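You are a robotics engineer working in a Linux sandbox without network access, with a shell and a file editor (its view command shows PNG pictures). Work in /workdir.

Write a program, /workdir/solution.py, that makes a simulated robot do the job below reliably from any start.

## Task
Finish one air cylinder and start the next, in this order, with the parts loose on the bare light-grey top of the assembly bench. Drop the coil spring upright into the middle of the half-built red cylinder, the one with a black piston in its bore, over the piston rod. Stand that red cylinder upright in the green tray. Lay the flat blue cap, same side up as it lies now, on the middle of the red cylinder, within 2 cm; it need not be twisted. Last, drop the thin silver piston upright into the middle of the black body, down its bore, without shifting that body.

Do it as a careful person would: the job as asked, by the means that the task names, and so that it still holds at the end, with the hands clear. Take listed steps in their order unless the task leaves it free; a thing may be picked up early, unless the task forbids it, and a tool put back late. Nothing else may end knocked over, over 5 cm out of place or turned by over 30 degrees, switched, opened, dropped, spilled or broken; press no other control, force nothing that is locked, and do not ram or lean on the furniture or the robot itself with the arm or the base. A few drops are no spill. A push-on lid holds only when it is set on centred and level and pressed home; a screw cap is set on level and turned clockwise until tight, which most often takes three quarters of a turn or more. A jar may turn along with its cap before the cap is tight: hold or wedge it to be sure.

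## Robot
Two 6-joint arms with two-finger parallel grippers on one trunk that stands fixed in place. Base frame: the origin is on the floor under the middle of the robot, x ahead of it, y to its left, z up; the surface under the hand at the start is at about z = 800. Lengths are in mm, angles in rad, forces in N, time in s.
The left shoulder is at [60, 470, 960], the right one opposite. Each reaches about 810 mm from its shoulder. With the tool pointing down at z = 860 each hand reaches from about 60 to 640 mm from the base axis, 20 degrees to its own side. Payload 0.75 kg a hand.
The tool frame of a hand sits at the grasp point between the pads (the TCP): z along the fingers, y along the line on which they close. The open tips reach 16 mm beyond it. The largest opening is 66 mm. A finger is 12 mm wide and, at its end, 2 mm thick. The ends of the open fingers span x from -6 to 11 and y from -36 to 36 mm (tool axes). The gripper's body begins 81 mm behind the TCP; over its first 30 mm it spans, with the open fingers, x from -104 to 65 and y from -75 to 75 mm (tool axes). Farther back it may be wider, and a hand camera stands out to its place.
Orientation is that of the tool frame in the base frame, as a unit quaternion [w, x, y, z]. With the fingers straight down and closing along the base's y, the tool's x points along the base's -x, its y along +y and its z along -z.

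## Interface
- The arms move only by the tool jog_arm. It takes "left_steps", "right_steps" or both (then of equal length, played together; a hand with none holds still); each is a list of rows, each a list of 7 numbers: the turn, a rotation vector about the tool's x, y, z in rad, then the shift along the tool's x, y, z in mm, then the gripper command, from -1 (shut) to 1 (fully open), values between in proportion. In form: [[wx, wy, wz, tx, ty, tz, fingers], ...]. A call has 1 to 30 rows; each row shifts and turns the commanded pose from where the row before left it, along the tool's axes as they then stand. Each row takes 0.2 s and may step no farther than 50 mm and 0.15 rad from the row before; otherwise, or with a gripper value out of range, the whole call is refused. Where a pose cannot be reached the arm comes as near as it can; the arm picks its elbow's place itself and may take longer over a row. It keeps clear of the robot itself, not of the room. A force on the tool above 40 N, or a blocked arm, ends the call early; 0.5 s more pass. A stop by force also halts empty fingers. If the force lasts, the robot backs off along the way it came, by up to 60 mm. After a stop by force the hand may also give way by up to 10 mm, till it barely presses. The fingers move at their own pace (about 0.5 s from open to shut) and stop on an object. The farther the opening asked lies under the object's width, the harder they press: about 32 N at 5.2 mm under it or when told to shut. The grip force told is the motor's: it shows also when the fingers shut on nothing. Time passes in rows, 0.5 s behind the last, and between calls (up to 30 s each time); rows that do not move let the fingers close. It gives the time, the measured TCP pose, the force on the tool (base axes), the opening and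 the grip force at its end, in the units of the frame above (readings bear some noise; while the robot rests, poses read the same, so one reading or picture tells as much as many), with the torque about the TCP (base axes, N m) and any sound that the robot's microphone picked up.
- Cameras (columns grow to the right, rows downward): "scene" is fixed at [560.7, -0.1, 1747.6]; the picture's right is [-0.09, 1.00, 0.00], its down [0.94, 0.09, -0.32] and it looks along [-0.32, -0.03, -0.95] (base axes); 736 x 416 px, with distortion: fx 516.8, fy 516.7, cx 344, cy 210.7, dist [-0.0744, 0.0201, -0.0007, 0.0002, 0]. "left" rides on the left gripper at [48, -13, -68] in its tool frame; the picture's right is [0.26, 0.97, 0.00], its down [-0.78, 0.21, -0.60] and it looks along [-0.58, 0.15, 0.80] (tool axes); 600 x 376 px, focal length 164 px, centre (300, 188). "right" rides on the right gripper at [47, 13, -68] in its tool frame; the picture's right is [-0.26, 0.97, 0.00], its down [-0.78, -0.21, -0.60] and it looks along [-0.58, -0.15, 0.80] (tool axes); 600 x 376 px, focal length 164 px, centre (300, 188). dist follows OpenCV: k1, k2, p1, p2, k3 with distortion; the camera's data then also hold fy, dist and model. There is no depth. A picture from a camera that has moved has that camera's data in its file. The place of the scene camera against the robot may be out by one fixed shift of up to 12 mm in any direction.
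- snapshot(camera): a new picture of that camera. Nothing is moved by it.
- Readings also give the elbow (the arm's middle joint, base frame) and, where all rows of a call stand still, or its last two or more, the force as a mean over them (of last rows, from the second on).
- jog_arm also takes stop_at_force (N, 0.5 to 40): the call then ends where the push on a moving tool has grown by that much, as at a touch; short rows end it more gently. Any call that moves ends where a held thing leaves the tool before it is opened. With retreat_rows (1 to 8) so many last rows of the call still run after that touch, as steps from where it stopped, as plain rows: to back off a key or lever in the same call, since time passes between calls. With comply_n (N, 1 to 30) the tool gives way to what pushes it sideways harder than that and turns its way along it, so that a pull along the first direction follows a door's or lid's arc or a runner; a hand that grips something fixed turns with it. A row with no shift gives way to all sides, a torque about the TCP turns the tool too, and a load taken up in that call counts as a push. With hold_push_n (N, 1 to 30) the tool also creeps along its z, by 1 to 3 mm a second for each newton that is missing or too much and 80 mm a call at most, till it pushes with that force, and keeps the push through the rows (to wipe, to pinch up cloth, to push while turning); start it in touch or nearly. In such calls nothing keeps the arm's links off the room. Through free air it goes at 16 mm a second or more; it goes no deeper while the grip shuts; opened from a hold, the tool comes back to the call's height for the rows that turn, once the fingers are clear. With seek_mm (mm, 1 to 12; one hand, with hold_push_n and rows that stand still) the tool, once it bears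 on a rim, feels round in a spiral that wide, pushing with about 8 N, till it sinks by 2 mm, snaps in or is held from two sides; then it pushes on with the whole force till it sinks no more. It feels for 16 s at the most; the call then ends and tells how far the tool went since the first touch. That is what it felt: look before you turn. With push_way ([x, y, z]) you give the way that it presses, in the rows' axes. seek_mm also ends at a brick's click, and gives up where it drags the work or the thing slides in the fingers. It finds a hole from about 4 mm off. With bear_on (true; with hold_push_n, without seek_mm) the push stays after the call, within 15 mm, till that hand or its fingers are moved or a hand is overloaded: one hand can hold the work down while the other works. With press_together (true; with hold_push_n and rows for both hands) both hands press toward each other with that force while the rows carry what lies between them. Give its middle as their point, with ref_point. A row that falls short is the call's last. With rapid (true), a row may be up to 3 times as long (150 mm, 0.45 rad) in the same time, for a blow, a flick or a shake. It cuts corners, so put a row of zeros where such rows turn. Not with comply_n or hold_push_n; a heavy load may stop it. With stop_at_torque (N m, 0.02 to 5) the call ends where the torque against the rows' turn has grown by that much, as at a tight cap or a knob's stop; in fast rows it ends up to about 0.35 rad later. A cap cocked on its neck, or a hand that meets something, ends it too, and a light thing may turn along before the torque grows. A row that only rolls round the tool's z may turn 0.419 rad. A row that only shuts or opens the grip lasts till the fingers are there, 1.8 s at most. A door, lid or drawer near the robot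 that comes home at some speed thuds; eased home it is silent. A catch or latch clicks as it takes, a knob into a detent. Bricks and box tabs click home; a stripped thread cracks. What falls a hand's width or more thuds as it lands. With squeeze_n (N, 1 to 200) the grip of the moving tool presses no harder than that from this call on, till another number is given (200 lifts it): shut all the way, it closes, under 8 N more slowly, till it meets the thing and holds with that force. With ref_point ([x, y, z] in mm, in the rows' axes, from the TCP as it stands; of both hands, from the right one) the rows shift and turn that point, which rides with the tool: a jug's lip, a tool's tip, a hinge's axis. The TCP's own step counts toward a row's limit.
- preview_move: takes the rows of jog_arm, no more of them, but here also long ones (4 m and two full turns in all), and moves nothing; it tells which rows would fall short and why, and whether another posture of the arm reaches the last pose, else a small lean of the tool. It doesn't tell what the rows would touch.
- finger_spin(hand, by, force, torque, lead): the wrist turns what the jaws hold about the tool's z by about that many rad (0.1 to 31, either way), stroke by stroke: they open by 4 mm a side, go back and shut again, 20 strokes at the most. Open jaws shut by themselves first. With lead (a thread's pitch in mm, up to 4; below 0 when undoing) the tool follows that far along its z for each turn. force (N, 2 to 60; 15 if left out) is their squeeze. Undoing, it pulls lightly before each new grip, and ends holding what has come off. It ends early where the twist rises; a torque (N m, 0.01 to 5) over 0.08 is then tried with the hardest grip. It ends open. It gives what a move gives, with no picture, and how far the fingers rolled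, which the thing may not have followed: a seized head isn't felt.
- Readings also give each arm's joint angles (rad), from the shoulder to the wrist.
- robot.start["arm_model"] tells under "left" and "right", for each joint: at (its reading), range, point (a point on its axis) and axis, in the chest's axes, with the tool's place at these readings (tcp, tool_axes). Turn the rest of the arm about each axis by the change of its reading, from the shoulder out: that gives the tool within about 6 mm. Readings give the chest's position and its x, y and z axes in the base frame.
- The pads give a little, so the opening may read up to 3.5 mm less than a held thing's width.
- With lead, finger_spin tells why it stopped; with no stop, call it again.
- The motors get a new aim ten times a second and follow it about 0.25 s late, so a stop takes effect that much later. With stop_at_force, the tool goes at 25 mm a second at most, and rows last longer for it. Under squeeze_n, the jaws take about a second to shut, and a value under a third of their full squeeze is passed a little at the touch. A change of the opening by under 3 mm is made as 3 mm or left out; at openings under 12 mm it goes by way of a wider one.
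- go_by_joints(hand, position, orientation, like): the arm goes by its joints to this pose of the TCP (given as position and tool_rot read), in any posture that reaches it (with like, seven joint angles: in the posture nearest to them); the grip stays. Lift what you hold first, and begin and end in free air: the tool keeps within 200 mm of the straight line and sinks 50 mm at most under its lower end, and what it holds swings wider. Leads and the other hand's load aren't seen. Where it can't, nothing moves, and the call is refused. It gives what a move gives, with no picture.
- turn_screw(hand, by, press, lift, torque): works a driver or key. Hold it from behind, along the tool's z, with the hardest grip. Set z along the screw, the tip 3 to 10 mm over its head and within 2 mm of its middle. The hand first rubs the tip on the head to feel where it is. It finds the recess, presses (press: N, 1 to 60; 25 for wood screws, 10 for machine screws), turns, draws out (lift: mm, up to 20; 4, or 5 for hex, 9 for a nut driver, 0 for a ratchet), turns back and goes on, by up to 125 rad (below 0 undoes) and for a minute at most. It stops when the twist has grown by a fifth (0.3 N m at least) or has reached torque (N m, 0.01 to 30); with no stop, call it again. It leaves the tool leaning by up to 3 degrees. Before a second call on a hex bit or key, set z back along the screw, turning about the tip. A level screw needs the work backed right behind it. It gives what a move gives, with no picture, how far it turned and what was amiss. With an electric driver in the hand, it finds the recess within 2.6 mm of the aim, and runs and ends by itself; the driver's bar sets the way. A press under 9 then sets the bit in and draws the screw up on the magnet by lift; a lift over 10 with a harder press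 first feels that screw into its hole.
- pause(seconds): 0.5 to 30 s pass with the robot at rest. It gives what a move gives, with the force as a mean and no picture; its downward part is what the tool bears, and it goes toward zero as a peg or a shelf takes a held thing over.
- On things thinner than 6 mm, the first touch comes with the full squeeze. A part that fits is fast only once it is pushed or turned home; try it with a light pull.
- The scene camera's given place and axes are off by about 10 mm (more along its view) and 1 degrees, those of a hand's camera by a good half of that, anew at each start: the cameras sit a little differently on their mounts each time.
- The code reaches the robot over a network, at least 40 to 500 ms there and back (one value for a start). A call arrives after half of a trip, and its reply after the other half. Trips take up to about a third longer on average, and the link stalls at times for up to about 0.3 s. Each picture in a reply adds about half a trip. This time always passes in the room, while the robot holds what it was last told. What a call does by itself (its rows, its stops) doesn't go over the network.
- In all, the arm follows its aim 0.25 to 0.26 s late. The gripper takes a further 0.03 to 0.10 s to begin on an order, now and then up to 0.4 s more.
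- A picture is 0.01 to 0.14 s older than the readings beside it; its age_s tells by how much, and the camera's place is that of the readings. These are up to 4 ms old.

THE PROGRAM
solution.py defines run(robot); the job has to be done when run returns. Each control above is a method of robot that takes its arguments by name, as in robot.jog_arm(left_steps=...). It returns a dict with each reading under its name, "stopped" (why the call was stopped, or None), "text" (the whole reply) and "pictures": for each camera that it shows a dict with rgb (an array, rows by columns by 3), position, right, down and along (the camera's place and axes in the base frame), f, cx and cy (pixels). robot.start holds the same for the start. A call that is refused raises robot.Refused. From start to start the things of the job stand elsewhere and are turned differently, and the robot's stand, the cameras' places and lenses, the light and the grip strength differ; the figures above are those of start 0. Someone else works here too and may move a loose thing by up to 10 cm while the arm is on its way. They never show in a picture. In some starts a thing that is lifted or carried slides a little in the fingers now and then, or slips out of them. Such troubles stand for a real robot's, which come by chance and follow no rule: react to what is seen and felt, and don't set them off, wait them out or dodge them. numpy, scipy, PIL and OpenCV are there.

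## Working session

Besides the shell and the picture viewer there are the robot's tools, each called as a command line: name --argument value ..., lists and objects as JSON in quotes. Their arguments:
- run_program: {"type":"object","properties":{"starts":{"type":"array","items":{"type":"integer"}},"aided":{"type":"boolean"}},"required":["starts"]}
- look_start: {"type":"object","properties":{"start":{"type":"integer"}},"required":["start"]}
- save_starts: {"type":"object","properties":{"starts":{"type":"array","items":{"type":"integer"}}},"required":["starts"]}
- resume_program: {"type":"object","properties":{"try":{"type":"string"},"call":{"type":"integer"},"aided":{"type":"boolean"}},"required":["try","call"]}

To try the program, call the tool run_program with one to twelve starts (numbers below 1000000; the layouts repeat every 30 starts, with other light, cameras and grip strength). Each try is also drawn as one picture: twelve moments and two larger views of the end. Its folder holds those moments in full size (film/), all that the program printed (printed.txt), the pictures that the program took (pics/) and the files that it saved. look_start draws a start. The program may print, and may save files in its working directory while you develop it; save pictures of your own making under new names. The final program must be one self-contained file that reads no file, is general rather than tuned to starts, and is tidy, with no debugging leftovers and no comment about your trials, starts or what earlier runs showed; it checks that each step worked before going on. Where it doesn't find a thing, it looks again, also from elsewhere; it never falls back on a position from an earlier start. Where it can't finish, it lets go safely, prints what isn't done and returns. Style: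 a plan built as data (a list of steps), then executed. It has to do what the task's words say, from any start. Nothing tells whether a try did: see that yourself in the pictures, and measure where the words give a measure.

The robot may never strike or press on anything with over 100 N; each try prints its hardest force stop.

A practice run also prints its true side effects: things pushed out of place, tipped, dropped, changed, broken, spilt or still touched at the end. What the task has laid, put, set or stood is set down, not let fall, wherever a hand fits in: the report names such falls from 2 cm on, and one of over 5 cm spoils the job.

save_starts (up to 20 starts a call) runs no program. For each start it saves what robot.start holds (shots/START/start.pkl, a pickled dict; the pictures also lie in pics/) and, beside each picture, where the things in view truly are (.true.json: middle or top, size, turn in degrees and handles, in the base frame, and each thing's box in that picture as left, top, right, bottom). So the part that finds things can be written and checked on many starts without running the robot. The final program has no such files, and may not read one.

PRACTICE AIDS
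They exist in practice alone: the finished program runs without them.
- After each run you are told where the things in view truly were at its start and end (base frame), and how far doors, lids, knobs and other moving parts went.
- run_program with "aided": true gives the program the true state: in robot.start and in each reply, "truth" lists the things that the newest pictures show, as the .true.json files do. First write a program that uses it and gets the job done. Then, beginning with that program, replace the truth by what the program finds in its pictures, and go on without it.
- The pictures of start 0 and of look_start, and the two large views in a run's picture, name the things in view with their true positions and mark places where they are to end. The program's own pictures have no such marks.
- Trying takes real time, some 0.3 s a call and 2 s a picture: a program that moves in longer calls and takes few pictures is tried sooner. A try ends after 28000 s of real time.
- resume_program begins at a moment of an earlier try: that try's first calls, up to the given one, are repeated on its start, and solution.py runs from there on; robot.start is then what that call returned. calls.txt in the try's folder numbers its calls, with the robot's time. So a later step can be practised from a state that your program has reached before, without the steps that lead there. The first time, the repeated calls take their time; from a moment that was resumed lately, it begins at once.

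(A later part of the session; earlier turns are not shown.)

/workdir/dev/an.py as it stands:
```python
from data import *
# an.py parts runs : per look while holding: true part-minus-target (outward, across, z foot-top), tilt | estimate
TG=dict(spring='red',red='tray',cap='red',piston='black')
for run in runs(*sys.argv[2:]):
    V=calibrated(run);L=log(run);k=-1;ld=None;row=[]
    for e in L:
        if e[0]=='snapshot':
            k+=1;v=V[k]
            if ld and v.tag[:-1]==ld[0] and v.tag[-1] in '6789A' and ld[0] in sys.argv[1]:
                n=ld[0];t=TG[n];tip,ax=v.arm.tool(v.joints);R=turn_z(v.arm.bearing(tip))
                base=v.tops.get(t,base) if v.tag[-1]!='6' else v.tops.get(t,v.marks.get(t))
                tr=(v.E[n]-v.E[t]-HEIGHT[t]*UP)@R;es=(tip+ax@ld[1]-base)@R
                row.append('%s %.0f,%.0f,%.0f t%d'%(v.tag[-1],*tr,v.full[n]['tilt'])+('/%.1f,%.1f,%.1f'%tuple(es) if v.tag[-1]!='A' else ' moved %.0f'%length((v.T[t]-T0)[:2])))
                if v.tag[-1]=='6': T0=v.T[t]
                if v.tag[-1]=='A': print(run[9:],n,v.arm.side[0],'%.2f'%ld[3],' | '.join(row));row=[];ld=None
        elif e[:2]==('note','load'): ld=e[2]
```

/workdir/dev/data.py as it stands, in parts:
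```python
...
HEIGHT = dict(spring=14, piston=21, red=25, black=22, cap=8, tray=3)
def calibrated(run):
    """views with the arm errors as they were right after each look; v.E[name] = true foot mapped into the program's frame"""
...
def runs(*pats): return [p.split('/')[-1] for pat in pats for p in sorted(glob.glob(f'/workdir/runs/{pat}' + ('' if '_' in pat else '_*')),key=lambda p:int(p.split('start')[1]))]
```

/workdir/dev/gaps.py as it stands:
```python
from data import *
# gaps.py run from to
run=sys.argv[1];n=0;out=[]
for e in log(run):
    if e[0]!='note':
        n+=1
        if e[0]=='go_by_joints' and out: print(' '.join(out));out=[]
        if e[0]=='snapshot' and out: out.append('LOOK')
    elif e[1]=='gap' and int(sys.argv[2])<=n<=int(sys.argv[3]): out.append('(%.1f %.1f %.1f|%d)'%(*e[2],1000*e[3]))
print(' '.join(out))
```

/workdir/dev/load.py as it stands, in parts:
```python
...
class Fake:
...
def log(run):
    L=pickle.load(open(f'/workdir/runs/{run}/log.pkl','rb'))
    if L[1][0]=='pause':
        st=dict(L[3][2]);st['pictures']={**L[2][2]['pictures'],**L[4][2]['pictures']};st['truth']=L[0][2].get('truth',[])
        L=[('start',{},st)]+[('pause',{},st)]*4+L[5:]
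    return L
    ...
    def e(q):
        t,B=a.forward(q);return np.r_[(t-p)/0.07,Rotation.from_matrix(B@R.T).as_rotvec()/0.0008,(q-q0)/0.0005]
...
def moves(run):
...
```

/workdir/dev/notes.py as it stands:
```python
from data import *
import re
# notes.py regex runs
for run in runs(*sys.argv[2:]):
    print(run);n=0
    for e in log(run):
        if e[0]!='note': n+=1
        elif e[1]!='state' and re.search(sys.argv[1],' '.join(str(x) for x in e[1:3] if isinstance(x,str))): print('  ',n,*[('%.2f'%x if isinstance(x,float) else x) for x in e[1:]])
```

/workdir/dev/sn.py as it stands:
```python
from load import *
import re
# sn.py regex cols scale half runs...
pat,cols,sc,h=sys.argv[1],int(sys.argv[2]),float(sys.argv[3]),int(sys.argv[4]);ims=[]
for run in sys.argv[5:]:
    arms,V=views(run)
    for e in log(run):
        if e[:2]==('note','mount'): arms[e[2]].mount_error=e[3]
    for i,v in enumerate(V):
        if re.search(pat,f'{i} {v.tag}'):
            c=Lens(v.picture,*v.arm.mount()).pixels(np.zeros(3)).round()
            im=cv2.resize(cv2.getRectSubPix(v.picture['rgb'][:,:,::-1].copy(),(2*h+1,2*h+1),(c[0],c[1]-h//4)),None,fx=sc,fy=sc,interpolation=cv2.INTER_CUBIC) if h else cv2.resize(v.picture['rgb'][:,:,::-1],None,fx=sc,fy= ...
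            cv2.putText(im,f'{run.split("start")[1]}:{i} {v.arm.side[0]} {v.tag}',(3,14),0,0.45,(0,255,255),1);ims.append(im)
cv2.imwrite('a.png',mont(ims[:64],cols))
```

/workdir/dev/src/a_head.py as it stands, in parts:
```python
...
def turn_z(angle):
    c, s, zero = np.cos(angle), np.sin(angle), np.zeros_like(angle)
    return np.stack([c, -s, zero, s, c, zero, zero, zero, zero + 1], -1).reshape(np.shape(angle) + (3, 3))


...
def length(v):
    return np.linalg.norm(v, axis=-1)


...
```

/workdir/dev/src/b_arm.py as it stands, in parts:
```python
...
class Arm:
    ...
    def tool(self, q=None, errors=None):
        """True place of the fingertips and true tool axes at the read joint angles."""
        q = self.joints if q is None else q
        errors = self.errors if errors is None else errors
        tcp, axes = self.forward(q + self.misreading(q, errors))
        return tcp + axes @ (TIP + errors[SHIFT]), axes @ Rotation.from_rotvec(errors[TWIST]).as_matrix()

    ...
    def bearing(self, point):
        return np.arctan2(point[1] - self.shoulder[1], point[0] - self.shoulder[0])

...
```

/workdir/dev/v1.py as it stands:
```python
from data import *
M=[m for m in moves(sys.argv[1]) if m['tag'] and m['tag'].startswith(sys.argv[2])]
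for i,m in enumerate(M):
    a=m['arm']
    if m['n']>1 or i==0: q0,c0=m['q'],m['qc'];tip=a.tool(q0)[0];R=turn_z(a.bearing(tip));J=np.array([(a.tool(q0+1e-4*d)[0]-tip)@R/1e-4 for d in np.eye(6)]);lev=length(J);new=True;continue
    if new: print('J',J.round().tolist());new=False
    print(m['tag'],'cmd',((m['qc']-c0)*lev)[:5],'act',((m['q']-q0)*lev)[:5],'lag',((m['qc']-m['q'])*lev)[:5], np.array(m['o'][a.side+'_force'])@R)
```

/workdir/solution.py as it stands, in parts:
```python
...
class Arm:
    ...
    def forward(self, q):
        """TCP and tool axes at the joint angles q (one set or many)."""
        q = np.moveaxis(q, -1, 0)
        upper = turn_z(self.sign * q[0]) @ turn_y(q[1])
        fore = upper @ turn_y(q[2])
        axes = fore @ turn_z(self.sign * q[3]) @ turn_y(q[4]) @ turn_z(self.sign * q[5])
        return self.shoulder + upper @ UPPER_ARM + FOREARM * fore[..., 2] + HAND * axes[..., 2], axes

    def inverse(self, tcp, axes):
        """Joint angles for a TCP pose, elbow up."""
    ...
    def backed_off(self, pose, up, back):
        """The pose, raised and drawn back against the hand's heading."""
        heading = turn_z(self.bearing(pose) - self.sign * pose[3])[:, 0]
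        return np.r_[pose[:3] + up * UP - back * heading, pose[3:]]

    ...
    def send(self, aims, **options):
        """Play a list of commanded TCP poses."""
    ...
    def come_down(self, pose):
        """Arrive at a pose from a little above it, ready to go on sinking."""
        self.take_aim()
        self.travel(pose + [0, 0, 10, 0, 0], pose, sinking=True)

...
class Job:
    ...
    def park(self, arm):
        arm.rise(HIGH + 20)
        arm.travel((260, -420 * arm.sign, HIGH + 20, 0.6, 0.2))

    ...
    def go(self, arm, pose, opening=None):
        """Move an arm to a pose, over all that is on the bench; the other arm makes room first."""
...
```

```bash
cd /workdir/dev && python an.py spring,red,cap,piston 017; python notes.py 'outline|locate tray' 017_start58 | head -12; python gaps.py 017_start59 0 999 | cut -c1-1200; python sn.py '^(0|1|4|5|7|8) ' 3 0.8 0 017_start58
```

```text
56 spring r 0.35 6 -41,14,16 t1/-41.1,14.6,16.1 | 7 0,0,11 t1/-0.8,0.3,10.8 | 8 1,-1,2 t1/-0.1,-0.5,1.7 | 9 -1,-1,-4 t1/-1.6,-0.8,-3.5 | A -2,-1,-18 t0 moved 0
56 red r 0.35 6 -41,18,36 t1/-41.7,18.6,36.5 | 9 1,-0,1 t0/0.6,-0.2,0.0 | A 1,-0,1 t0 moved 0
56 cap r 0.35 6 -42,16,17 t2/-42.7,16.1,17.6 | 9 -1,1,-3 t0/0.4,0.7,-2.8 | A 0,0,-4 t0 moved 4
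56 piston l 0.45 6 -43,-16,20 t1/-42.5,-15.2,19.5 | 7 -1,-1,9 t1/0.4,-0.7,9.2 | 8 -1,-1,3 t0/-0.1,0.1,3.1 | 9 -1,1,-2 t0/0.1,-0.0,-1.9 | A -1,1,-19 t0 moved 1
57 spring l 0.40 6 -42,-16,14 t1/-42.6,-14.6,14.9 | 7 1,-1,6 t1/1.0,0.4,7.0 | 8 -1,-1,2 t1/-0.1,-0.2,3.1 | 9 2,1,-6 t1/2.2,1.5,-5.9 | A -2,-1,-18 t0 moved 7
57 red r 0.35 6 -43,16,38 t1/-43.9,17.4,39.0 | 9 2,-1,1 t0/1.1,-0.1,0.6 | A 2,-1,1 t0 moved 0
57 cap r 0.35 6 -42,15,14 t1/-42.4,15.2,14.4 | 9 -1,0,-1 t0/0.2,-0.1,-1.5 | A 0,0,-4 t0 moved 4
57 piston l 0.35 6 -42,-15,19 t1/-42.0,-14.5,18.0 | 7 -1,1,10 t1/-0.7,0.9,9.3 | 8 2,-1,3 t1/2.0,-0.6,1.5 | 8 -1,-1,1 t1/-0.5,-0.2,-0.4 | 9 1,-0,-5 t1/1.0,0.1,-6.2 | A 1,-0,-19 t0 moved 1
58 spring l 0.35 6 -34,-27,19 t1/-34.5,-27.2,18.0 | 7 1,1,11 t1/-0.3,0.4,9.7 | 8 2,0,4 t1/0.4,-0.0,3.0 | 9 0,0,-5 t1/-1.1,-0.3,-6.6 | A 2,-1,-18 t0 moved 4
59 spring r 0.35 6 -42,16,15 t1/-41.0,15.6,15.3 | 7 -1,1,10 t1/-0.0,0.6,10.9 | 8 -1,-1,1 t0/-0.5,-0.3,1.7 | 9 -1,-1,-4 t0/-1.0,-1.0,-3.6 | A -1,-0,-18 t0 moved 0
59 red r 0.35 6 -42,15,37 t1/-41.7,14.1,38.0 | 9 0,1,1 t0/0.8,-0.1,0.8 | A 0,1,1 t0 moved 0
59 cap r 0.35 6 -43,15,13 t3/-44.2,15.3,15.6 | 9 0,0,-3 t2/-0.3,0.3,-0.9 | A 0,0,-4 t0 moved 2
59 piston l 0.35 6 -42,-16,20 t1/-42.5,-15.2,20.6 | 7 0,0,9 t1/-0.0,-0.1,10.1 | 8 -1,0,0 t0/-1.6,-0.1,1.1 | 8 0,0,0 t0/-0.2,-0.1,0.5 | 9 -1,1,-9 t1/-0.9,0.3,-8.2 | A -0,-1,-19 t0 moved 6
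017_start58
   12 outline 269.00 508.00 384.00
   31 outline 282.00 523.00 398.00
   31 outline 290.00 534.00 406.00
   31 locate tray [544. -68. 803.] 0.99 0.22
   100 locate tray [ 487. -128.  803.] 0.13 0.99
   102 locate tray [ 544. -161.  803.] 0.60 0.40
   104 locate tray [535.   1. 803.] 0.99 0.19
   106 locate tray [544. -65. 803.] 0.99 0.20
   111 locate tray [544. -83. 803.] 0.93 0.24
   116 locate tray [544. -83. 803.] 0.97 0.22
   118 locate tray [544. -83. 803.] 0.98 0.22
(-0.9 0.8 -9.1|0) (0.3 0.7 -5.2|0) (0.6 0.8 -2.7|0) (-0.1 -0.1 -1.7|1) (-0.6 -0.7 -1.9|5) (0.6 -1.2 1.4|3) (0.6 -0.9 1.6|2) (-0.4 0.1 1.3|1) LOOK (-0.3 0.3 -11.7|0) (-0.6 0.2 -11.6|2) (-0.7 0.2 -10.7|4) (0.6 -0.7 -7.6|1) (0.8 -0.3 -6.5|2) (-0.5 0.7 -6.4|3) (0.9 -0.1 -3.6|2) (0.5 1.6 -1.8|1) (0.3 1.2 -0.5|0) (-0.3 -0.5 -0.5|0) (0.5 -1.0 -0.3|2) (1.0 -0.2 0.6|0) LOOK LOOK
(-0.2 -0.8 -7.3|0) (0.1 -0.6 -5.4|1) (-0.4 -0.4 -2.9|0) (-0.7 0.1 -1.6|1) (0.5 -0.4 0.1|3) LOOK (0.4 -0.4 -7.9|0) (-0.3 0.7 -6.0|0) (-0.4 0.8 -4.3|0) (-0.8 -0.1 -4.1|1) (0.7 -0.1 -0.6|0) (0.6 0.4 -0.3|0) (0.9 0.8 1.7|0) (0.3 0.6 1.5|0) (0.3 0.6 1.5|0) (-0.4 -0.7 0.9|0) (-0.1 0.4 1.3|0) LOOK (0.1 0.6 -5.7|0) (-0.4 0.3 -5.8|1) (-0.6 -0.2 -5.8|3) (0.7 -1.0 -4.1|2) (0.5 -0.7 -3.7|2) (0.5 -0.6 -3.4|3) (-0.4 0.8 -2.6|5) (0.1 1.3 -0.4|3) LOOK LOOK LOOK
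(0.3 0.2 -9.4|0) (0.2 -0.2 -7.8|1) (-0.4 -0.7 -6.9|2) (-0.2 0.1 -4.8|4) (0.9 0.8 0.0|0) (0.3 0.8 0.1|0) LOOK (0.0 0.6 -18.9|0) (-0.7 0.1 -19.0|2) (-1.0 -0.7 -18.8|3) (0.5 -0.9 -16.5|2) (0.9 0.1 -15.0|4) (0.8 0.5 -12.4|0) (0.0 0.0 -12.4|3) (-0.4 -0.2 -11.5|3) (-1.1 -0.8 -10.8|5) (1.5 0.5 -7.6|3) (-0.0 1.2 -6.2|3) (-0.3 1.1 -5.6|5) (0.2 -2.7 -4.5|3) (-0.1 0.6 -3.2|4) (1.0 1.7 0.8|1) (-0.1 -0.1 0.2|0) LOOK LOOK
(-0.8 -0.1 -6.9|0) (-1.4 0.2 -5.7|2) (-0.8 0.1 -4.1|4) (0.9 -0.0 -0.3|1) (1.1 0.0 -8.3|0) (1.4 0.4 -6.9|0) (1.5 0.3 -5.2|0) (0.1 0.3 -4.2|0) (-0.0 0.0 -3.9|2) (-0.6 0.0 -2.4|1) (-1.5 -0.2 -1.8|2) (0.5 0.4 0.6|0) (0.5 0.4 -12.4|0) (0.3 -1.4 -11.5|0) (-0.4 0.0 -11.4|2) (-0.2 0.2 -10.9|3) (0.1 0.4 -10.9|6) (0.1 0.4 -10.9|8) (-0.1 0.2 -10.8|10) (-0.9 0.2 -10.6|11) (-0.9 0.2 -10.7|13) LOOK LOOK LOOK
(-1.3 -2.2 -11.2|0) (-1.4 -0.7 -9.2|1) (0.7 1.7 -5.0|0) (0.7 1.6 -3.5|1) (0.9 0.1 -1.4|0) (0.3 -0.0 -0.1|0) LOOK (0.6 0.0 -10.6|0) (0.7 -0.4 -9.7|0) (0.4 -0.6 -8.5|0) (-0.9 -0.2 -7.7|1) (-0.1 0.2 -5.5|0) (0.0 0.7 -4.9|2) (0.8 0.2 -3.6|2) (1.0 0.1 -2.5|2) (1.0 -0.0 -0.4|0) (-1.6 -0.8 -1.3|0) (0.4 1.8 0.9|1) (-0.3 -0.4 0.5|0) LOOK LOOK
(-1.9 -0.5 -8.3|0) (-1.6 -0.5 -6.9|2) (0.0 -0.3 -3.8|2) (0.6 -0.0 -1.6|3) (0.4 -0.0 -0.2|3) (0.5 -0.0 -8.2|0) (0.2 -0.1 -7.2|0) (-0.4 -0.2 -7.0|3) (0.5 0.9 -3.5|0) (0.6 1.3 -2.3|0) (0.6 -0.4 -1.2|1) (0.5 -0.6 -0.2|1) (0.3 -0.4 0.3|0) (0.3 -0.4 -12.8|0) (-0.3 1.6 -12.5|1) (1.3 -0.4 -9.9|0) (-0.5 -0.5 -10.4|1) (-0.4 -0.4 -9.9|3) (-0.5 -0.7 -10.1|5) (0.5 1.4 -8.1|3) (0.8 0.9 -7.9|6) (-0.6 -0.2 -8.0|7) (-0.6 -0.3 -7.9|9) (-0.6 -0.3 -7.9|11) (-0.7 -0.3 -7.8|13) LOOK LOOK LOOK
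(-1.6 -0.4 -9.2|0) (-1.2 -0.8 -8.0|4) (0.4 0.0 -4.6|0) (0.2 0.7 -3.2|2) (-0.2 0.8 -1.3|2) (0.3 0.1 0.6|3) LOOK (0.5 0.3 -16.4|0) (0.7 0.2 -15.0|0) (0.1 -1.0 -13.3|0) (0.2 -1.6 -11.4|0) (-0.0 -0.7 -10.4|0) (-0.0 -0.3 -9.4|0) (1.0 0.6 -7.6|0) (0.9 0.2 -5.3|0) (0.3 -0.3 -4.7|2) (-0.0 0.2 -4.6|4) (-0.2 0.1 -2.3|2) (-0.5 -0.2 -1.9|3) (-0.5 0.0 0.0|2) LOOK LOOK
(-0.8 -0.2 -6.3|0) (-0.8 0.7 -6.2|3) (1.4 1.0 -2.4|2) (0.5 0.3 0.9|0) LOOK (0.1 0.1 -7.1|0) (-0.4 0.1 -6.7|1) (0.2 0.3 -5.5|3) (-0.4 -1.2 -3.6|2) (1.2 -0.7 -0.4|0) (-0.0 0.3 -0.8|0) (-0.3 0.2 -0.6|1) (-0.6 0.7 -0.5|1) (1.1 -1.3 1.0|1) (-0.3 -0.9 1.0|0) (-0.1 -0.6 1.1|0) (0.5 0.3 1.4|0) (0.4 0.6 1.5|0) (0.1 1.1 1.4|0) (-0.1 0.8 1.5|0) (0.7 -1.2 1.9|0) LOOK (1.2 -1.1 1.9|0) (0.4 -0.6 1.9|0) (0.3 -0.6 2.0|0) (-1.2 -0.1 1.7|0) (-1.2 -0.0 1.7|0) (0.5 -0.4 2.5|0) (0.9 -0.1 2.6|0) (0.3 -0.1 2.5|0) LOOK (0.2 -0.0 -6.5|0) (-0.4 0.6 -6.8|2) (-0.6 0.8 -6.7|3) (-0.4 0.5 -6.3|5) (-0.5 -1.2 -4.4|3) (1.6 0.4 -3.0|3) (-0.0 -0.9 -2.1|2) (0.0 0.3 -2.2|4) (-0.1 0.5 -1.3|4) (-0.4 1.0 -1.3|5) (1.3 -1.0 2.2|3) LOOK LOOK
```

View /workdir/dev/a.png

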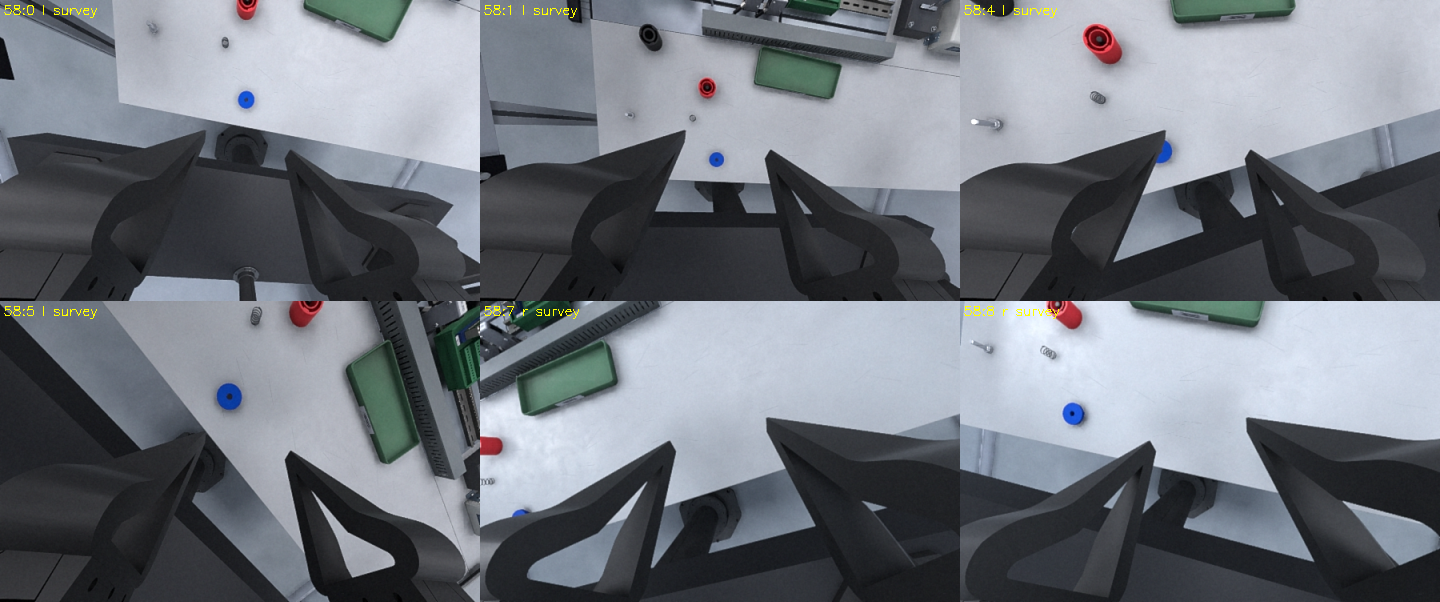

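```bash
cd /workdir/dev && cat > mv.py <<'E'
from data import *
TG=dict(spring='red',red='tray',cap='red',piston='black')
for run in runs(*sys.argv[1:]):
    V=calibrated(run)
    for n,t in TG.items():
        W=[v for v in V if v.tag[:-1]==n and v.tag[-1] in '6789A']
        if W and n!='red': print(run[9:],n,' '.join('%s:%d,%d/%.0f'%(v.tag[-1],*((v.T[t]-W[0].T[t])@turn_z(v.arm.bearing(v.T[t])))[:2].round(),v.arm.tool(v.joints)[0][2]-v.E[t][2]-HEIGHT[t]) for v in W[:8]))
E
python mv.py 017; python v1.py 017_start59 piston | tail -48 | cut -c1-150
```

```text
56 spring 6:0,0/21 7:0,0/16 8:0,0/7 9:0,0/2 A:0,0/34
56 cap 6:0,0/20 9:2,0/-0 A:3,2/31
56 piston 6:0,0/29 7:0,0/18 8:0,0/12 9:1,-1/7 A:1,-1/38
57 spring 6:0,0/21 7:0,0/13 8:0,0/9 9:-2,-1/-0 A:-5,-5/34
57 cap 6:0,0/16 9:1,0/-0 A:3,-3/30
57 piston 6:0,0/27 7:0,0/19 8:0,0/11 8:0,0/9 9:-1,0/3 A:-1,0/37
58 spring 6:0,0/25 7:0,0/17 8:0,0/10 9:0,0/1 A:-2,-4/36
59 spring 6:0,0/22 7:0,0/17 8:0,0/8 9:0,0/3 A:0,0/34
59 cap 6:0,0/18 9:1,0/1 A:1,-2/31
59 piston 6:0,0/30 7:0,0/20 8:0,0/11 8:0,0/10 9:-1,-1/2 A:-6,-1/39
piston3 cmd [ 0.   19.44  0.    1.1  -4.88] act [ 0.35 18.95 -0.49  0.15 -3.84] lag [-0.71 -1.96 -3.11  1.27 -1.34] [-4.88  1.37  4.9 ]
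piston3 cmd [ 0.   21.    0.    1.19 -5.4 ] act [ 0.42 20.72 -0.14  1.25 -4.95] lag [-0.79 -2.18 -3.46  0.25 -0.74] [-5.7  -0.01  4.5 ]
piston3 cmd [-0.   22.55  0.   -0.01 -5.66] act [ 0.3  23.32 -0.48  1.05 -5.05] lag [-0.66 -3.22 -3.12 -0.74 -0.9 ] [-10.34   0.04   3.8 ]
piston3 cmd [-0.   24.11  0.   -0.63 -6.12] act [-0.5  24.1  -0.38  1.05 -5.41] lag [ 0.13 -2.44 -3.23 -1.35 -1.  ] [-7.95 -0.3   4.4 ]
piston3 cmd [ 0.   25.66  0.   -0.75 -6.74] act [-0.55 24.55 -0.82  1.03 -5.78] lag [ 0.19 -1.34 -2.78 -1.46 -1.26] [-5.79 -0.45  5.5 ]
piston3 cmd [ 0.   27.22  0.   -0.83 -6.89] act [-0.46 27.17 -0.66  0.58 -6.61] lag [ 0.09 -2.4  -2.94 -1.1  -0.58] [-8.73  0.81  3.7 ]
piston3 cmd [ 0.   28.77  0.   -0.83 -7.11] act [-0.51 27.97 -1.18  0.25 -6.45] lag [ 0.15 -1.65 -2.42 -0.77 -0.94] [-5.21  0.62  5.  ]
piston3 cmd [ 0.   30.32  0.   -0.13 -7.38] act [-0.39 30.05 -0.87  0.03 -7.49] lag [ 0.02 -2.18 -2.74  0.16 -0.18] [-4.02  0.2   5.1 ]
piston3 cmd [ 0.   30.32  0.   -0.13 -7.38] act [-0.02 30.33 -0.99 -0.68 -7.48] lag [-0.35 -2.46 -2.61  0.87 -0.19] [-5.51  1.86  3.4 ]
J [[-0.0, -583.0, 0.0], [-109.0, 5.0, -582.0], [-313.0, 16.0, -354.0], [-19.0, -155.0, -27.0], [-200.0, 36.0, -73.0], [-1.0, 2.0, 0.0]]
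piston6 cmd [-0.    2.56 -0.    0.71 -0.1 ] act [ 1.12  0.52 -0.13 -0.56 -0.63] lag [-0.77 -2.99 -0.73  1.44 -1.21] [ 3.02 -0.84  4.9 ]
piston6 cmd [ 0.    5.11 -0.    0.8   1.36] act [ 1.31  3.23  0.98  0.92 -0.64] lag [-0.95 -3.14 -1.85  0.05  0.27] [-4.73  0.6   2.2 ]
piston6 cmd [ 0.    7.61  0.   -0.85 -0.11] act [ 1.24  6.72  1.69 -0.25 -1.9 ] lag [-0.89 -4.13 -2.56 -0.43  0.06] [ 4.8  -0.39  4.6 ]
piston7 cmd [ 0.    9.15 -0.   -0.95 -0.32] act [ 1.3   7.2   1.94 -0.79 -2.53] lag [-0.95 -3.08 -2.8   0.02  0.47] [ 4.16 -0.73  5.  ]
piston7 cmd [ 0.   10.68 -0.   -0.26 -0.32] act [ 0.91  8.04  2.45  0.22 -2.92] lag [-0.56 -2.38 -3.31 -0.31  0.86] [-7.09 -0.84  2.7 ]
piston7 cmd [ 0.   12.22  0.   -1.   -0.45] act [ 0.89 10.05  2.47 -1.08 -2.55] lag [-0.54 -2.85 -3.34  0.25  0.36] [-7.05  0.86  2.4 ]
piston7 cmd [ 0.   13.75  0.    0.18 -1.18] act [ 1.02 13.22  2.41  0.19 -2.5 ] lag [-0.67 -4.49 -3.28  0.16 -0.42] [-16.33   0.43   0.5 ]
piston7 cmd [-0.   13.75 -0.   -0.64 -2.11] act [ 1.06 13.37  2.36 -0.24 -4.06] lag [-0.71 -4.64 -3.23 -0.23  0.21] [ 2.26 -0.19  4.4 ]
piston7 cmd [ 0.   14.59 -0.   -0.75 -2.11] act [ 0.91 13.53  2.58 -0.28 -4.46] lag [-0.56 -3.96 -3.45 -0.3   0.61] [ 0.85 -0.16  3.9 ]
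piston7 cmd [ 0.   15.31 -0.   -0.75 -2.11] act [ 0.85 13.55  2.99 -0.24 -5.22] lag [-0.5  -3.27 -3.86 -0.34  1.37] [ 3.38 -0.64  5.9 ]
piston7 cmd [ 0.   16.02  0.   -0.77 -0.51] act [ 0.98 14.32  2.96 -0.23 -2.64] lag [-0.62 -3.32 -3.82 -0.37  0.39] [-11.52   0.46   1.8 ]
piston7 cmd [ 0.   16.02 -0.   -0.79 -2.81] act [ 0.72 14.81  3.24 -0.89 -4.38] lag [-0.36 -3.81 -4.1   0.27 -0.16] [-2.04  0.4   3.9 ]
piston7 cmd [ 0.   16.02  0.    0.26 -3.17] act [ 0.68 14.87  3.23 -0.55 -4.44] lag [-0.33 -3.87 -4.1   0.98 -0.47] [-11.15   0.95   3.3 ]
piston7 cmd [ 0.   16.02 -0.    0.59 -3.49] act [ 0.87 15.35  2.95  0.24 -4.74] lag [-0.52 -4.35 -3.82  0.52 -0.49] [-8.16 -1.02  3.3 ]
piston7 cmd [ 0.   16.02  0.   -0.28 -3.53] act [ 0.76 15.56  2.74  0.55 -4.87] lag [-0.41 -4.56 -3.61 -0.66 -0.39] [-6.02 -0.22  3.3 ]
piston7 cmd [ 0.   16.02  0.   -0.75 -3.53] act [ 0.83 15.87  2.52  0.55 -5.43] lag [-0.48 -4.87 -3.38 -1.14  0.17] [-4.25 -0.19  3.  ]
piston7 cmd [ 0.   16.02  0.   -1.32 -1.86] act [ 0.77 16.07  2.28  0.27 -5.14] lag [-0.42 -5.07 -3.15 -1.42  1.54] [-3.46  0.15  2.1 ]
piston7 cmd [ 0.   16.02  0.   -1.64 -1.36] act [ 0.6  15.84  2.52 -0.19 -3.23] lag [-0.25 -4.84 -3.39 -1.27  0.13] [-12.43   0.84   0.8 ]
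piston8 cmd [ 0.   16.02 -0.   -1.8  -3.57] act [ 0.57 16.04  2.74 -0.55 -4.35] lag [-0.21 -5.04 -3.61 -1.08 -0.96] [-3.52  0.64  4.4 ]
piston8 cmd [ 0.   16.02 -0.   -1.8  -4.09] act [ 0.68 16.21  2.7  -0.77 -4.38] lag [-0.33 -5.2  -3.57 -0.86 -1.44] [-9.96  0.57  3.  ]
piston8 cmd [ 0.   16.02 -0.   -1.8  -4.57] act [ 0.35 16.56  2.37 -1.29 -5.61] lag [ 0.   -5.56 -3.23 -0.34 -0.7 ] [-7.13  0.65  2.6 ]
piston8 cmd [ 0.   16.02 -0.   -0.59 -3.03] act [ 0.47 16.62  2.31 -1.34 -5.63] lag [-0.12 -5.62 -3.18  0.92  0.87] [-4.01  0.87  2.3 ]
piston8 cmd [ 0.   16.02 -0.    0.06 -2.5 ] act [ 0.79 16.69  2.66 -0.5  -4.42] lag [-0.44 -5.69 -3.53  0.74  0.19] [-9.18  0.77  1.3 ]
piston8 cmd [ 0.   16.02 -0.    0.06 -4.04] act [ 0.69 16.94  2.41  0.09 -4.38] lag [-0.33 -5.94 -3.27  0.14 -1.39] [-11.39  -0.25   1.7 ]
piston8 cmd [ 0.   16.02 -0.   -0.85 -4.46] act [ 0.85 17.03  2.45 -0.55 -4.75] lag [-0.5  -6.03 -3.31 -0.14 -1.44] [-5.92  0.98  2.6 ]
piston8 cmd [ 0.   17.05 -0.   -0.97 -4.75] act [ 0.73 17.1   2.23 -0.53 -5.56] lag [-0.37 -5.07 -3.09 -0.28 -0.93] [-1.42 -0.25  3.8 ]
piston8 cmd [ 0.   18.07 -0.   -1.03 -3.29] act [ 0.77 17.21  2.37 -0.56 -5.96] lag [-0.41 -4.17 -3.24 -0.31  0.93] [-2.82  0.2   3.1 ]
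piston8 cmd [ 0.   19.09 -0.   -1.1  -2.73] act [ 0.62 17.41  2.62 -0.53 -5.89] lag [-0.27 -3.35 -3.48 -0.41  1.42] [ 5.36 -0.54  5.  ]
piston8 cmd [ 0.   20.11 -0.   -1.12 -2.41] act [ 0.69 19.35  2.45 -1.7  -4.87] lag [-0.33 -4.26 -3.32  0.75  0.72] [-6.05  1.26  3.2 ]
piston8 cmd [ 0.   21.14 -0.    0.16 -4.1 ] act [ 0.69 20.48  2.36  0.88 -4.92] lag [-0.34 -4.37 -3.23 -0.55 -0.91] [-9.27 -0.43  3.9 ]
piston8 cmd [ 0.   22.16 -0.   -1.35 -4.71] act [ 0.37 21.69  2.61 -1.   -5.46] lag [-0.02 -4.55 -3.48 -0.18 -0.98] [-11.74   0.26   2.7 ]
piston8 cmd [ 0.   23.19 -0.   -0.42 -5.38] act [ 0.4  21.74  2.59 -0.23 -6.36] lag [-0.05 -3.58 -3.46 -0.02 -0.76] [-6.65  0.15  3.4 ]
piston8 cmd [ 0.   24.21 -0.   -0.42 -5.41] act [ 0.42 22.82  2.46 -0.23 -6.68] lag [-0.07 -3.64 -3.33 -0.02 -0.46] [-5.16  0.32  3.8 ]
piston8 cmd [ 0.   25.23 -0.   -0.42 -5.41] act [ 0.44 23.15  2.42 -0.22 -7.44] lag [-0.09 -2.94 -3.28 -0.03  0.3 ] [ 1.06 -0.09  5.9 ]
piston8 cmd [ 0.   26.25 -0.   -1.16 -3.74] act [ 0.27 26.06  2.54 -0.01 -5.51] lag [ 0.08 -4.83 -3.4  -0.98  0.03] [-16.23   1.63   1.1 ]
piston9 cmd [ 0.   26.25 -0.   -1.16 -3.74] act [ 0.07 26.53  1.7  -0.6  -5.19] lag [ 0.28 -5.3  -2.57 -0.38 -0.29] [-14.13   0.59   3.  ]
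J [[-0.0, -582.0, 0.0], [-97.0, 5.0, -582.0], [-305.0, 15.0, -358.0], [-18.0, -159.0, -27.0], [-200.0, 34.0, -74.0], [-1.0, 2.0, 0.0]]
pistonA cmd [0. 0. 0. 0. 0.] act [-0.59 -0.09 -0.21  0.47  1.21] lag [ -0.11 -16.24  -3.55  -0.58  -0.47] [-3.68 -0.07 -3.6 ]
```

```bash
cd /workdir/dev && cat > v2.py <<'E'
from data import *
S=[]
for run in runs(*sys.argv[1:]):
    seg=[]
    for m in moves(run):
        a=m['arm']
        if m['n']>1:
            if len(seg)>8: S.append(np.array(seg[:-2]))
            q0=m['q'];tip=a.tool(q0)[0];lev=length(a.tool(q0+1e-4*np.eye(6))[0]-tip)/1e-4;seg=[]
        seg.append([m['qc']*lev,m['q']*lev])
for j in range(5):
    X=[];Y=[]
    for s in S:
        c,q=s[:,0,j],s[:,1,j];l=c-q;l-=l.mean();dc,dq=np.diff(c),np.diff(q)
        X+=list(np.c_[dc[1:],l[1:-1],dc[:-1],dq[:-1],np.ones(len(dc)-1)]);Y+=list(dq[1:])
    X,Y=np.array(X),np.array(Y);x=np.linalg.lstsq(X,Y,rcond=None)[0];print(j,len(Y),x,'std',Y.std().round(2),(Y-X@x).std().round(2))
    if j>2:
        for lo,hi in((-3,-1.5),(-1.5,-.8),(-.8,-.3),(-.3,-.02),(-.02,.02),(.02,.3),(.3,.8),(.8,1.5),(1.5,3)):
            k=(X[:,0]>lo)&(X[:,0]<=hi);print('   cmd %.2f n %d act %.2f +- %.2f'%(X[k,0].mean(),k.sum(),Y[k].mean(),Y[k].std()))
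E
python v2.py 017; python v2.py 016 | grep -v cmd
cat > gs.py <<'E'
from data import *
for pat in sys.argv[1:]:
    G=np.array([e[2] for run in runs(pat) for e in log(run) if e[:2]==('note','gap')]);print(pat,len(G),G.mean(0),G.std(0),np.percentile(length(G[:,:2]),[50,75,90,98]))
E
python gs.py 016 017
```

```text
0 509 [ 0.    0.34  0.    0.03 -0.  ] std 0.23 0.21
1 509 [ 0.77  0.15  0.17  0.01 -0.02] std 1.13 0.84
2 509 [-9.45e+10  1.71e-01 -5.36e+09  1.03e-01 -1.39e-02] std 0.39 0.37
3 509 [ 0.57  0.63 -0.06  0.03 -0.02] std 0.81 0.53
   cmd -1.71 n 7 act -1.88 +- 0.46
   cmd -1.06 n 42 act -0.54 +- 0.65
   cmd -0.53 n 91 act -0.53 +- 0.73
   cmd -0.16 n 97 act -0.29 +- 0.47
   cmd -0.00 n 110 act -0.06 +- 0.46
   cmd 0.15 n 47 act 0.43 +- 0.71
   cmd 0.55 n 67 act 0.66 +- 0.82
   cmd 1.06 n 45 act 0.65 +- 0.72
   cmd 1.70 n 3 act 1.25 +- 0.61
4 509 [ 0.44  0.58 -0.05  0.05 -0.18] std 0.93 0.59
   cmd -2.02 n 38 act -0.76 +- 0.87
   cmd -1.15 n 84 act -0.85 +- 0.96
   cmd -0.52 n 126 act -0.50 +- 0.57
   cmd -0.17 n 77 act -0.44 +- 0.53
   cmd -0.00 n 52 act -0.23 +- 0.58
   cmd 0.17 n 23 act 0.35 +- 0.51
   cmd 0.51 n 30 act 0.91 +- 0.92
   cmd 1.31 n 35 act 0.08 +- 0.79
   cmd 1.77 n 41 act 0.83 +- 0.95
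0 699 [ 0.32  0.19 -0.02  0.14  0.01] std 0.5 0.36
1 699 [ 0.82  0.13  0.16  0.   -0.11] std 0.98 0.73
2 699 [0.33 0.26 0.07 0.08 0.26] std 0.87 0.63
3 699 [ 0.79  0.32  0.01  0.16 -0.  ] std 0.22 0.13
4 699 [ 0.94  0.49  0.11 -0.08 -0.02] std 0.47 0.3
016 943 [-0.06 -0.01 -4.18] [0.93 0.56 3.31] [0.7  1.16 1.71 2.58]
017 622 [ 0.05  0.01 -4.53] [0.7  0.73 4.73] [0.83 1.18 1.58 1.98]/workdir/dev/v2.py:19: RuntimeWarning: Mean of empty slice.
  k=(X[:,0]>lo)&(X[:,0]<=hi);print('   cmd %.2f n %d act %.2f +- %.2f'%(X[k,0].mean(),k.sum(),Y[k].mean(),Y[k].std()))
numpy/_core/_methods.py:144: RuntimeWarning: invalid value encountered in scalar divide
  ret = ret.dtype.type(ret / rcount)
numpy/_core/_methods.py:222: RuntimeWarning: Degrees of freedom <= 0 for slice
  ret = _var(a, axis=axis, dtype=dtype, out=out, ddof=ddof,
numpy/_core/_methods.py:180: RuntimeWarning: invalid value encountered in divide
  arrmean = um.true_divide(arrmean, div, out=arrmean,
numpy/_core/_methods.py:214: RuntimeWarning: invalid value encountered in scalar divide
  ret = ret.dtype.type(ret / rcount)
```

```bash
cd /workdir/dev && cat > x1.py <<'E'
def lower2(self, goal, pace, V, out):
    aim = self.inverse(*self.aim); j, ga, ba, da, go, back = V; swing = 0.0
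    while True:
        tip = self.tool()[0]; R = turn_z(self.bearing(goal))
        gap, levers = (goal - tip) @ R, (self.tool(self.joints + 1e-4 * np.eye(6))[0] - tip) / 1e-4 @ R
        out.append(gap)
        if gap[2] > -0.5: return
        d = np.zeros(6)
        d[1] = np.clip(-gap[2], 0.7, pace) / -levers[1, 2]
        d[4] = max(go * gap[0] - d[1] * levers[1, 0], -back) / levers[4, 0]
        across = ga * gap[1] * (abs(gap[1]) > 0.15)
        if abs(gap[1]) > da:
            across += ba * (np.sign(across) - swing); swing = np.sign(across)
        d[3] = -(d[4] * levers[4, 1] + d[1] * levers[1, 1]) / levers[3, 1]
        d[j] += across / levers[j, 1]
        d[5] = -d[3] * np.cos(aim[4])
        aim += d
        self.send([self.forward(aim)])
def run(robot):
    job = Job(robot)
    for a in job.arms: job.park(a)
    VS = [(0, 0.7, 0.65, 0.35, 0.6, 0.0), (0, 0.6, 0.3, 0.4, 0.6, 1.0), (3, 0.35, 0, 1, 0.35, 1.0), (3, 0.6, 0, 1, 0.35, 0.0)]
    res = [[] for _ in VS]
    for a, p in ((job.arms[0], (450, 100, 870, 0.3, 0.35)), (job.arms[1], (420, -300, 870, 0.3, 0.35))):
        p = np.array(p, float); job.go(a, p)
        for k in range(3):
            for V, r in zip(VS, res):
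                q = p + [7 * k, -9 * k, 0, 0, 0]
                job.go(a, a.backed_off(q, 30, 45)); job.go(a, q + [0, 0, 30, 0, 0]); a.come_down(q + [0, 0, 22, 0, 0])
                o = []; lower2(a, q[:3], 1.2, V, o); r += o[6:]
    for V, r in zip(VS, res):
        r = np.array(r); print(V, len(r), r.mean(0)[:2].round(2), r.std(0)[:2].round(2), np.percentile(length(r[:, :2]), [50, 90, 98]).round(2))
def note(*a): pass
E
cat src/*.py x1.py > ../solution.py
```

```text
(no output)
```

run_program --starts '[56,57]' --aided true

```text
start 56: the program ran to its end; ended at 569 s after 602 calls; force stops 0; side effects: none; picture: runs/018_start56/film.png
truly, at the start (base frame, mm): coil spring middle [483.0, -113.0, 807.0], turned 58.0 degrees; half-built cylinder middle [475.0, -158.0, 812.0], turned -90.0 degrees; finished tray top [507.0, -442.0, 803.0], turned -125.0 degrees; dispensed cylinder cap middle [331.0, -214.0, 804.0], turned -178.0 degrees; thin piston middle [430.0, -58.0, 810.0], turned -157.0 degrees; narrow-bore cylinder body middle [439.0, 97.0, 811.0], turned 91.0 degrees; wide piston middle [475.0, -158.0, 813.0], turned -105.0 degrees; gauge lever middle [657.0, -323.0, 940.0], turned to -0.0 degrees (shut 0.0, open 55.0); finished tray middle [507.0, -442.0, 807.0], turned -125.0 degrees; right signal plug middle [707.0, -38.0, 851.0], turned -90.0 degrees; gauge zero key middle [710.0, -367.0, 961.0], slid to -0.0 (shut 0.0, open 3.0); right signal cable middle [741.0, -11.0, 862.0]; gauge foot middle [708.0, -357.0, 848.0], slid to -0.0 (shut 0.0, open 58.0)
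truly, at the end (base frame, mm): coil spring middle [483.0, -113.0, 807.0], turned 58.0 degrees; half-built cylinder middle [475.0, -158.0, 812.0], turned -90.0 degrees; finished tray top [507.0, -442.0, 803.0], turned -125.0 degrees; dispensed cylinder cap middle [331.0, -214.0, 804.0], turned -178.0 degrees; thin piston middle [430.0, -58.0, 810.0], turned -157.0 degrees; narrow-bore cylinder body middle [439.0, 97.0, 811.0], turned 91.0 degrees; finished tray middle [507.0, -442.0, 807.0], turned -125.0 degrees; wide piston middle [475.0, -158.0, 813.0], turned -105.0 degrees; gauge lever middle [657.0, -323.0, 940.0], turned to -0.0 degrees (shut 0.0, open 55.0); gauge foot middle [708.0, -357.0, 848.0], slid to -0.0 (shut 0.0, open 58.0); gauge zero key middle [710.0, -367.0, 961.0], slid to -0.0 (shut 0.0, open 3.0); leak tester guard middle [716.0, -480.0, 867.0], turned to 0.0 degrees (shut 0.0, open 100.0); test key middle [706.0, -540.0, 845.0], slid to -0.0 (shut 0.0, open 3.0); right signal plug middle [707.0, -38.0, 851.0], turned -90.0 degrees; right signal cable middle [741.0, -11.0, 862.0]
truly, parts that move: gauge lever turns from 0 (shut) to 55 (open) degrees: -0 at the start, -0 to -0 on the way, -0 at the end; gauge zero key slides from 0 (shut) to 3 (open) mm: -0 at the start, -0 to -0 on the way, -0 at the end; gauge foot slides from 0 (shut) to 58 (open) mm: -0 at the start, -0 to -0 on the way, -0 at the end; leak tester guard turns from 0 (shut) to 100 (open) degrees: 0 at the start, 0 to 0 on the way, 0 at the end; test key slides from 0 (shut) to 3 (open) mm: -0 at the start, -0 to -0 on the way, -0 at the end
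(0, 0.7, 0.65, 0.35, 0.6, 0.0) 95 [-0.42  0.  ] [0.84 0.42] [0.79 1.43 2.39]
(0, 0.6, 0.3, 0.4, 0.6, 1.0) 94 [ 0.04 -0.07] [0.8  0.44] [0.71 1.17 2.12]
(3, 0.35, 0, 1, 0.35, 1.0) 92 [-0.17 -0.01] [0.56 0.35] [0.43 0.95 1.84]
(3, 0.6, 0, 1, 0.35, 0.0) 92 [-0.21  0.06] [0.8  0.53] [0.74 1.55 2.05]

start 57: the program ran to its end; ended at 736 s after 602 calls; force stops 0; side effects: none; picture: runs/018_start57/film.png
truly, at the start (base frame, mm): coil spring middle [508.0, 49.0, 807.0], turned -24.0 degrees; half-built cylinder middle [475.0, -1.0, 812.0], turned -90.0 degrees; finished tray top [448.0, -248.0, 803.0], turned 76.0 degrees; dispensed cylinder cap middle [347.0, -39.0, 804.0], turned -125.0 degrees; thin piston middle [465.0, 71.0, 810.0], turned -21.0 degrees; narrow-bore cylinder body middle [511.0, 165.0, 811.0], turned 148.0 degrees; finished tray middle [448.0, -248.0, 807.0], turned 76.0 degrees; wide piston middle [475.0, -1.0, 813.0], turned -105.0 degrees; right signal plug middle [707.0, -88.0, 851.0], turned -90.0 degrees; gauge lever middle [657.0, -373.0, 940.0], turned to -0.0 degrees (shut 0.0, open 55.0); left signal plug middle [707.0, 267.0, 851.0], turned -90.0 degrees; right signal cable middle [741.0, -61.0, 862.0]
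truly, at the end (base frame, mm): coil spring middle [508.0, 49.0, 807.0], turned -24.0 degrees; half-built cylinder middle [475.0, -1.0, 812.0], turned -90.0 degrees; finished tray top [448.0, -248.0, 803.0], turned 76.0 degrees; dispensed cylinder cap middle [347.0, -39.0, 804.0], turned -125.0 degrees; thin piston middle [465.0, 71.0, 810.0], turned -21.0 degrees; narrow-bore cylinder body middle [511.0, 165.0, 811.0], turned 148.0 degrees; finished tray middle [448.0, -248.0, 807.0], turned 76.0 degrees; gauge lever middle [657.0, -373.0, 940.0], turned to -0.0 degrees (shut 0.0, open 55.0); gauge foot middle [708.0, -407.0, 848.0], slid to -0.0 (shut 0.0, open 58.0); gauge zero key middle [710.0, -417.0, 961.0], slid to -0.0 (shut 0.0, open 3.0); wide piston middle [475.0, -1.0, 813.0], turned -105.0 degrees; leak tester guard middle [716.0, -530.0, 867.0], turned to 0.0 degrees (shut 0.0, open 100.0); right signal plug middle [707.0, -88.0, 851.0], turned -90.0 degrees; test key middle [706.0, -590.0, 845.0], slid to -0.0 (shut 0.0, open 3.0); right signal cable middle [741.0, -61.0, 862.0]
truly, parts that move: gauge lever turns from 0 (shut) to 55 (open) degrees: -0 at the start, -0 to -0 on the way, -0 at the end; gauge zero key slides from 0 (shut) to 3 (open) mm: -0 at the start, -0 to -0 on the way, -0 at the end; gauge foot slides from 0 (shut) to 58 (open) mm: -0 at the start, -0 to -0 on the way, -0 at the end; leak tester guard turns from 0 (shut) to 100 (open) degrees: 0 at the start, 0 to 0 on the way, 0 at the end; test key slides from 0 (shut) to 3 (open) mm: -0 at the start, -0 to -0 on the way, -0 at the end
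(0, 0.7, 0.65, 0.35, 0.6, 0.0) 93 [-0.35 -0.03] [0.78 0.4 ] [0.63 1.44 2.36]
(0, 0.6, 0.3, 0.4, 0.6, 1.0) 94 [ 0.02 -0.04] [0.72 0.32] [0.62 1.2  1.65]
(3, 0.35, 0, 1, 0.35, 1.0) 90 [-0.17 -0.05] [0.53 0.45] [0.5  1.17 1.4 ]
(3, 0.6, 0, 1, 0.35, 0.0) 95 [-0.26  0.01] [0.77 0.37] [0.67 1.36 2.08]
```

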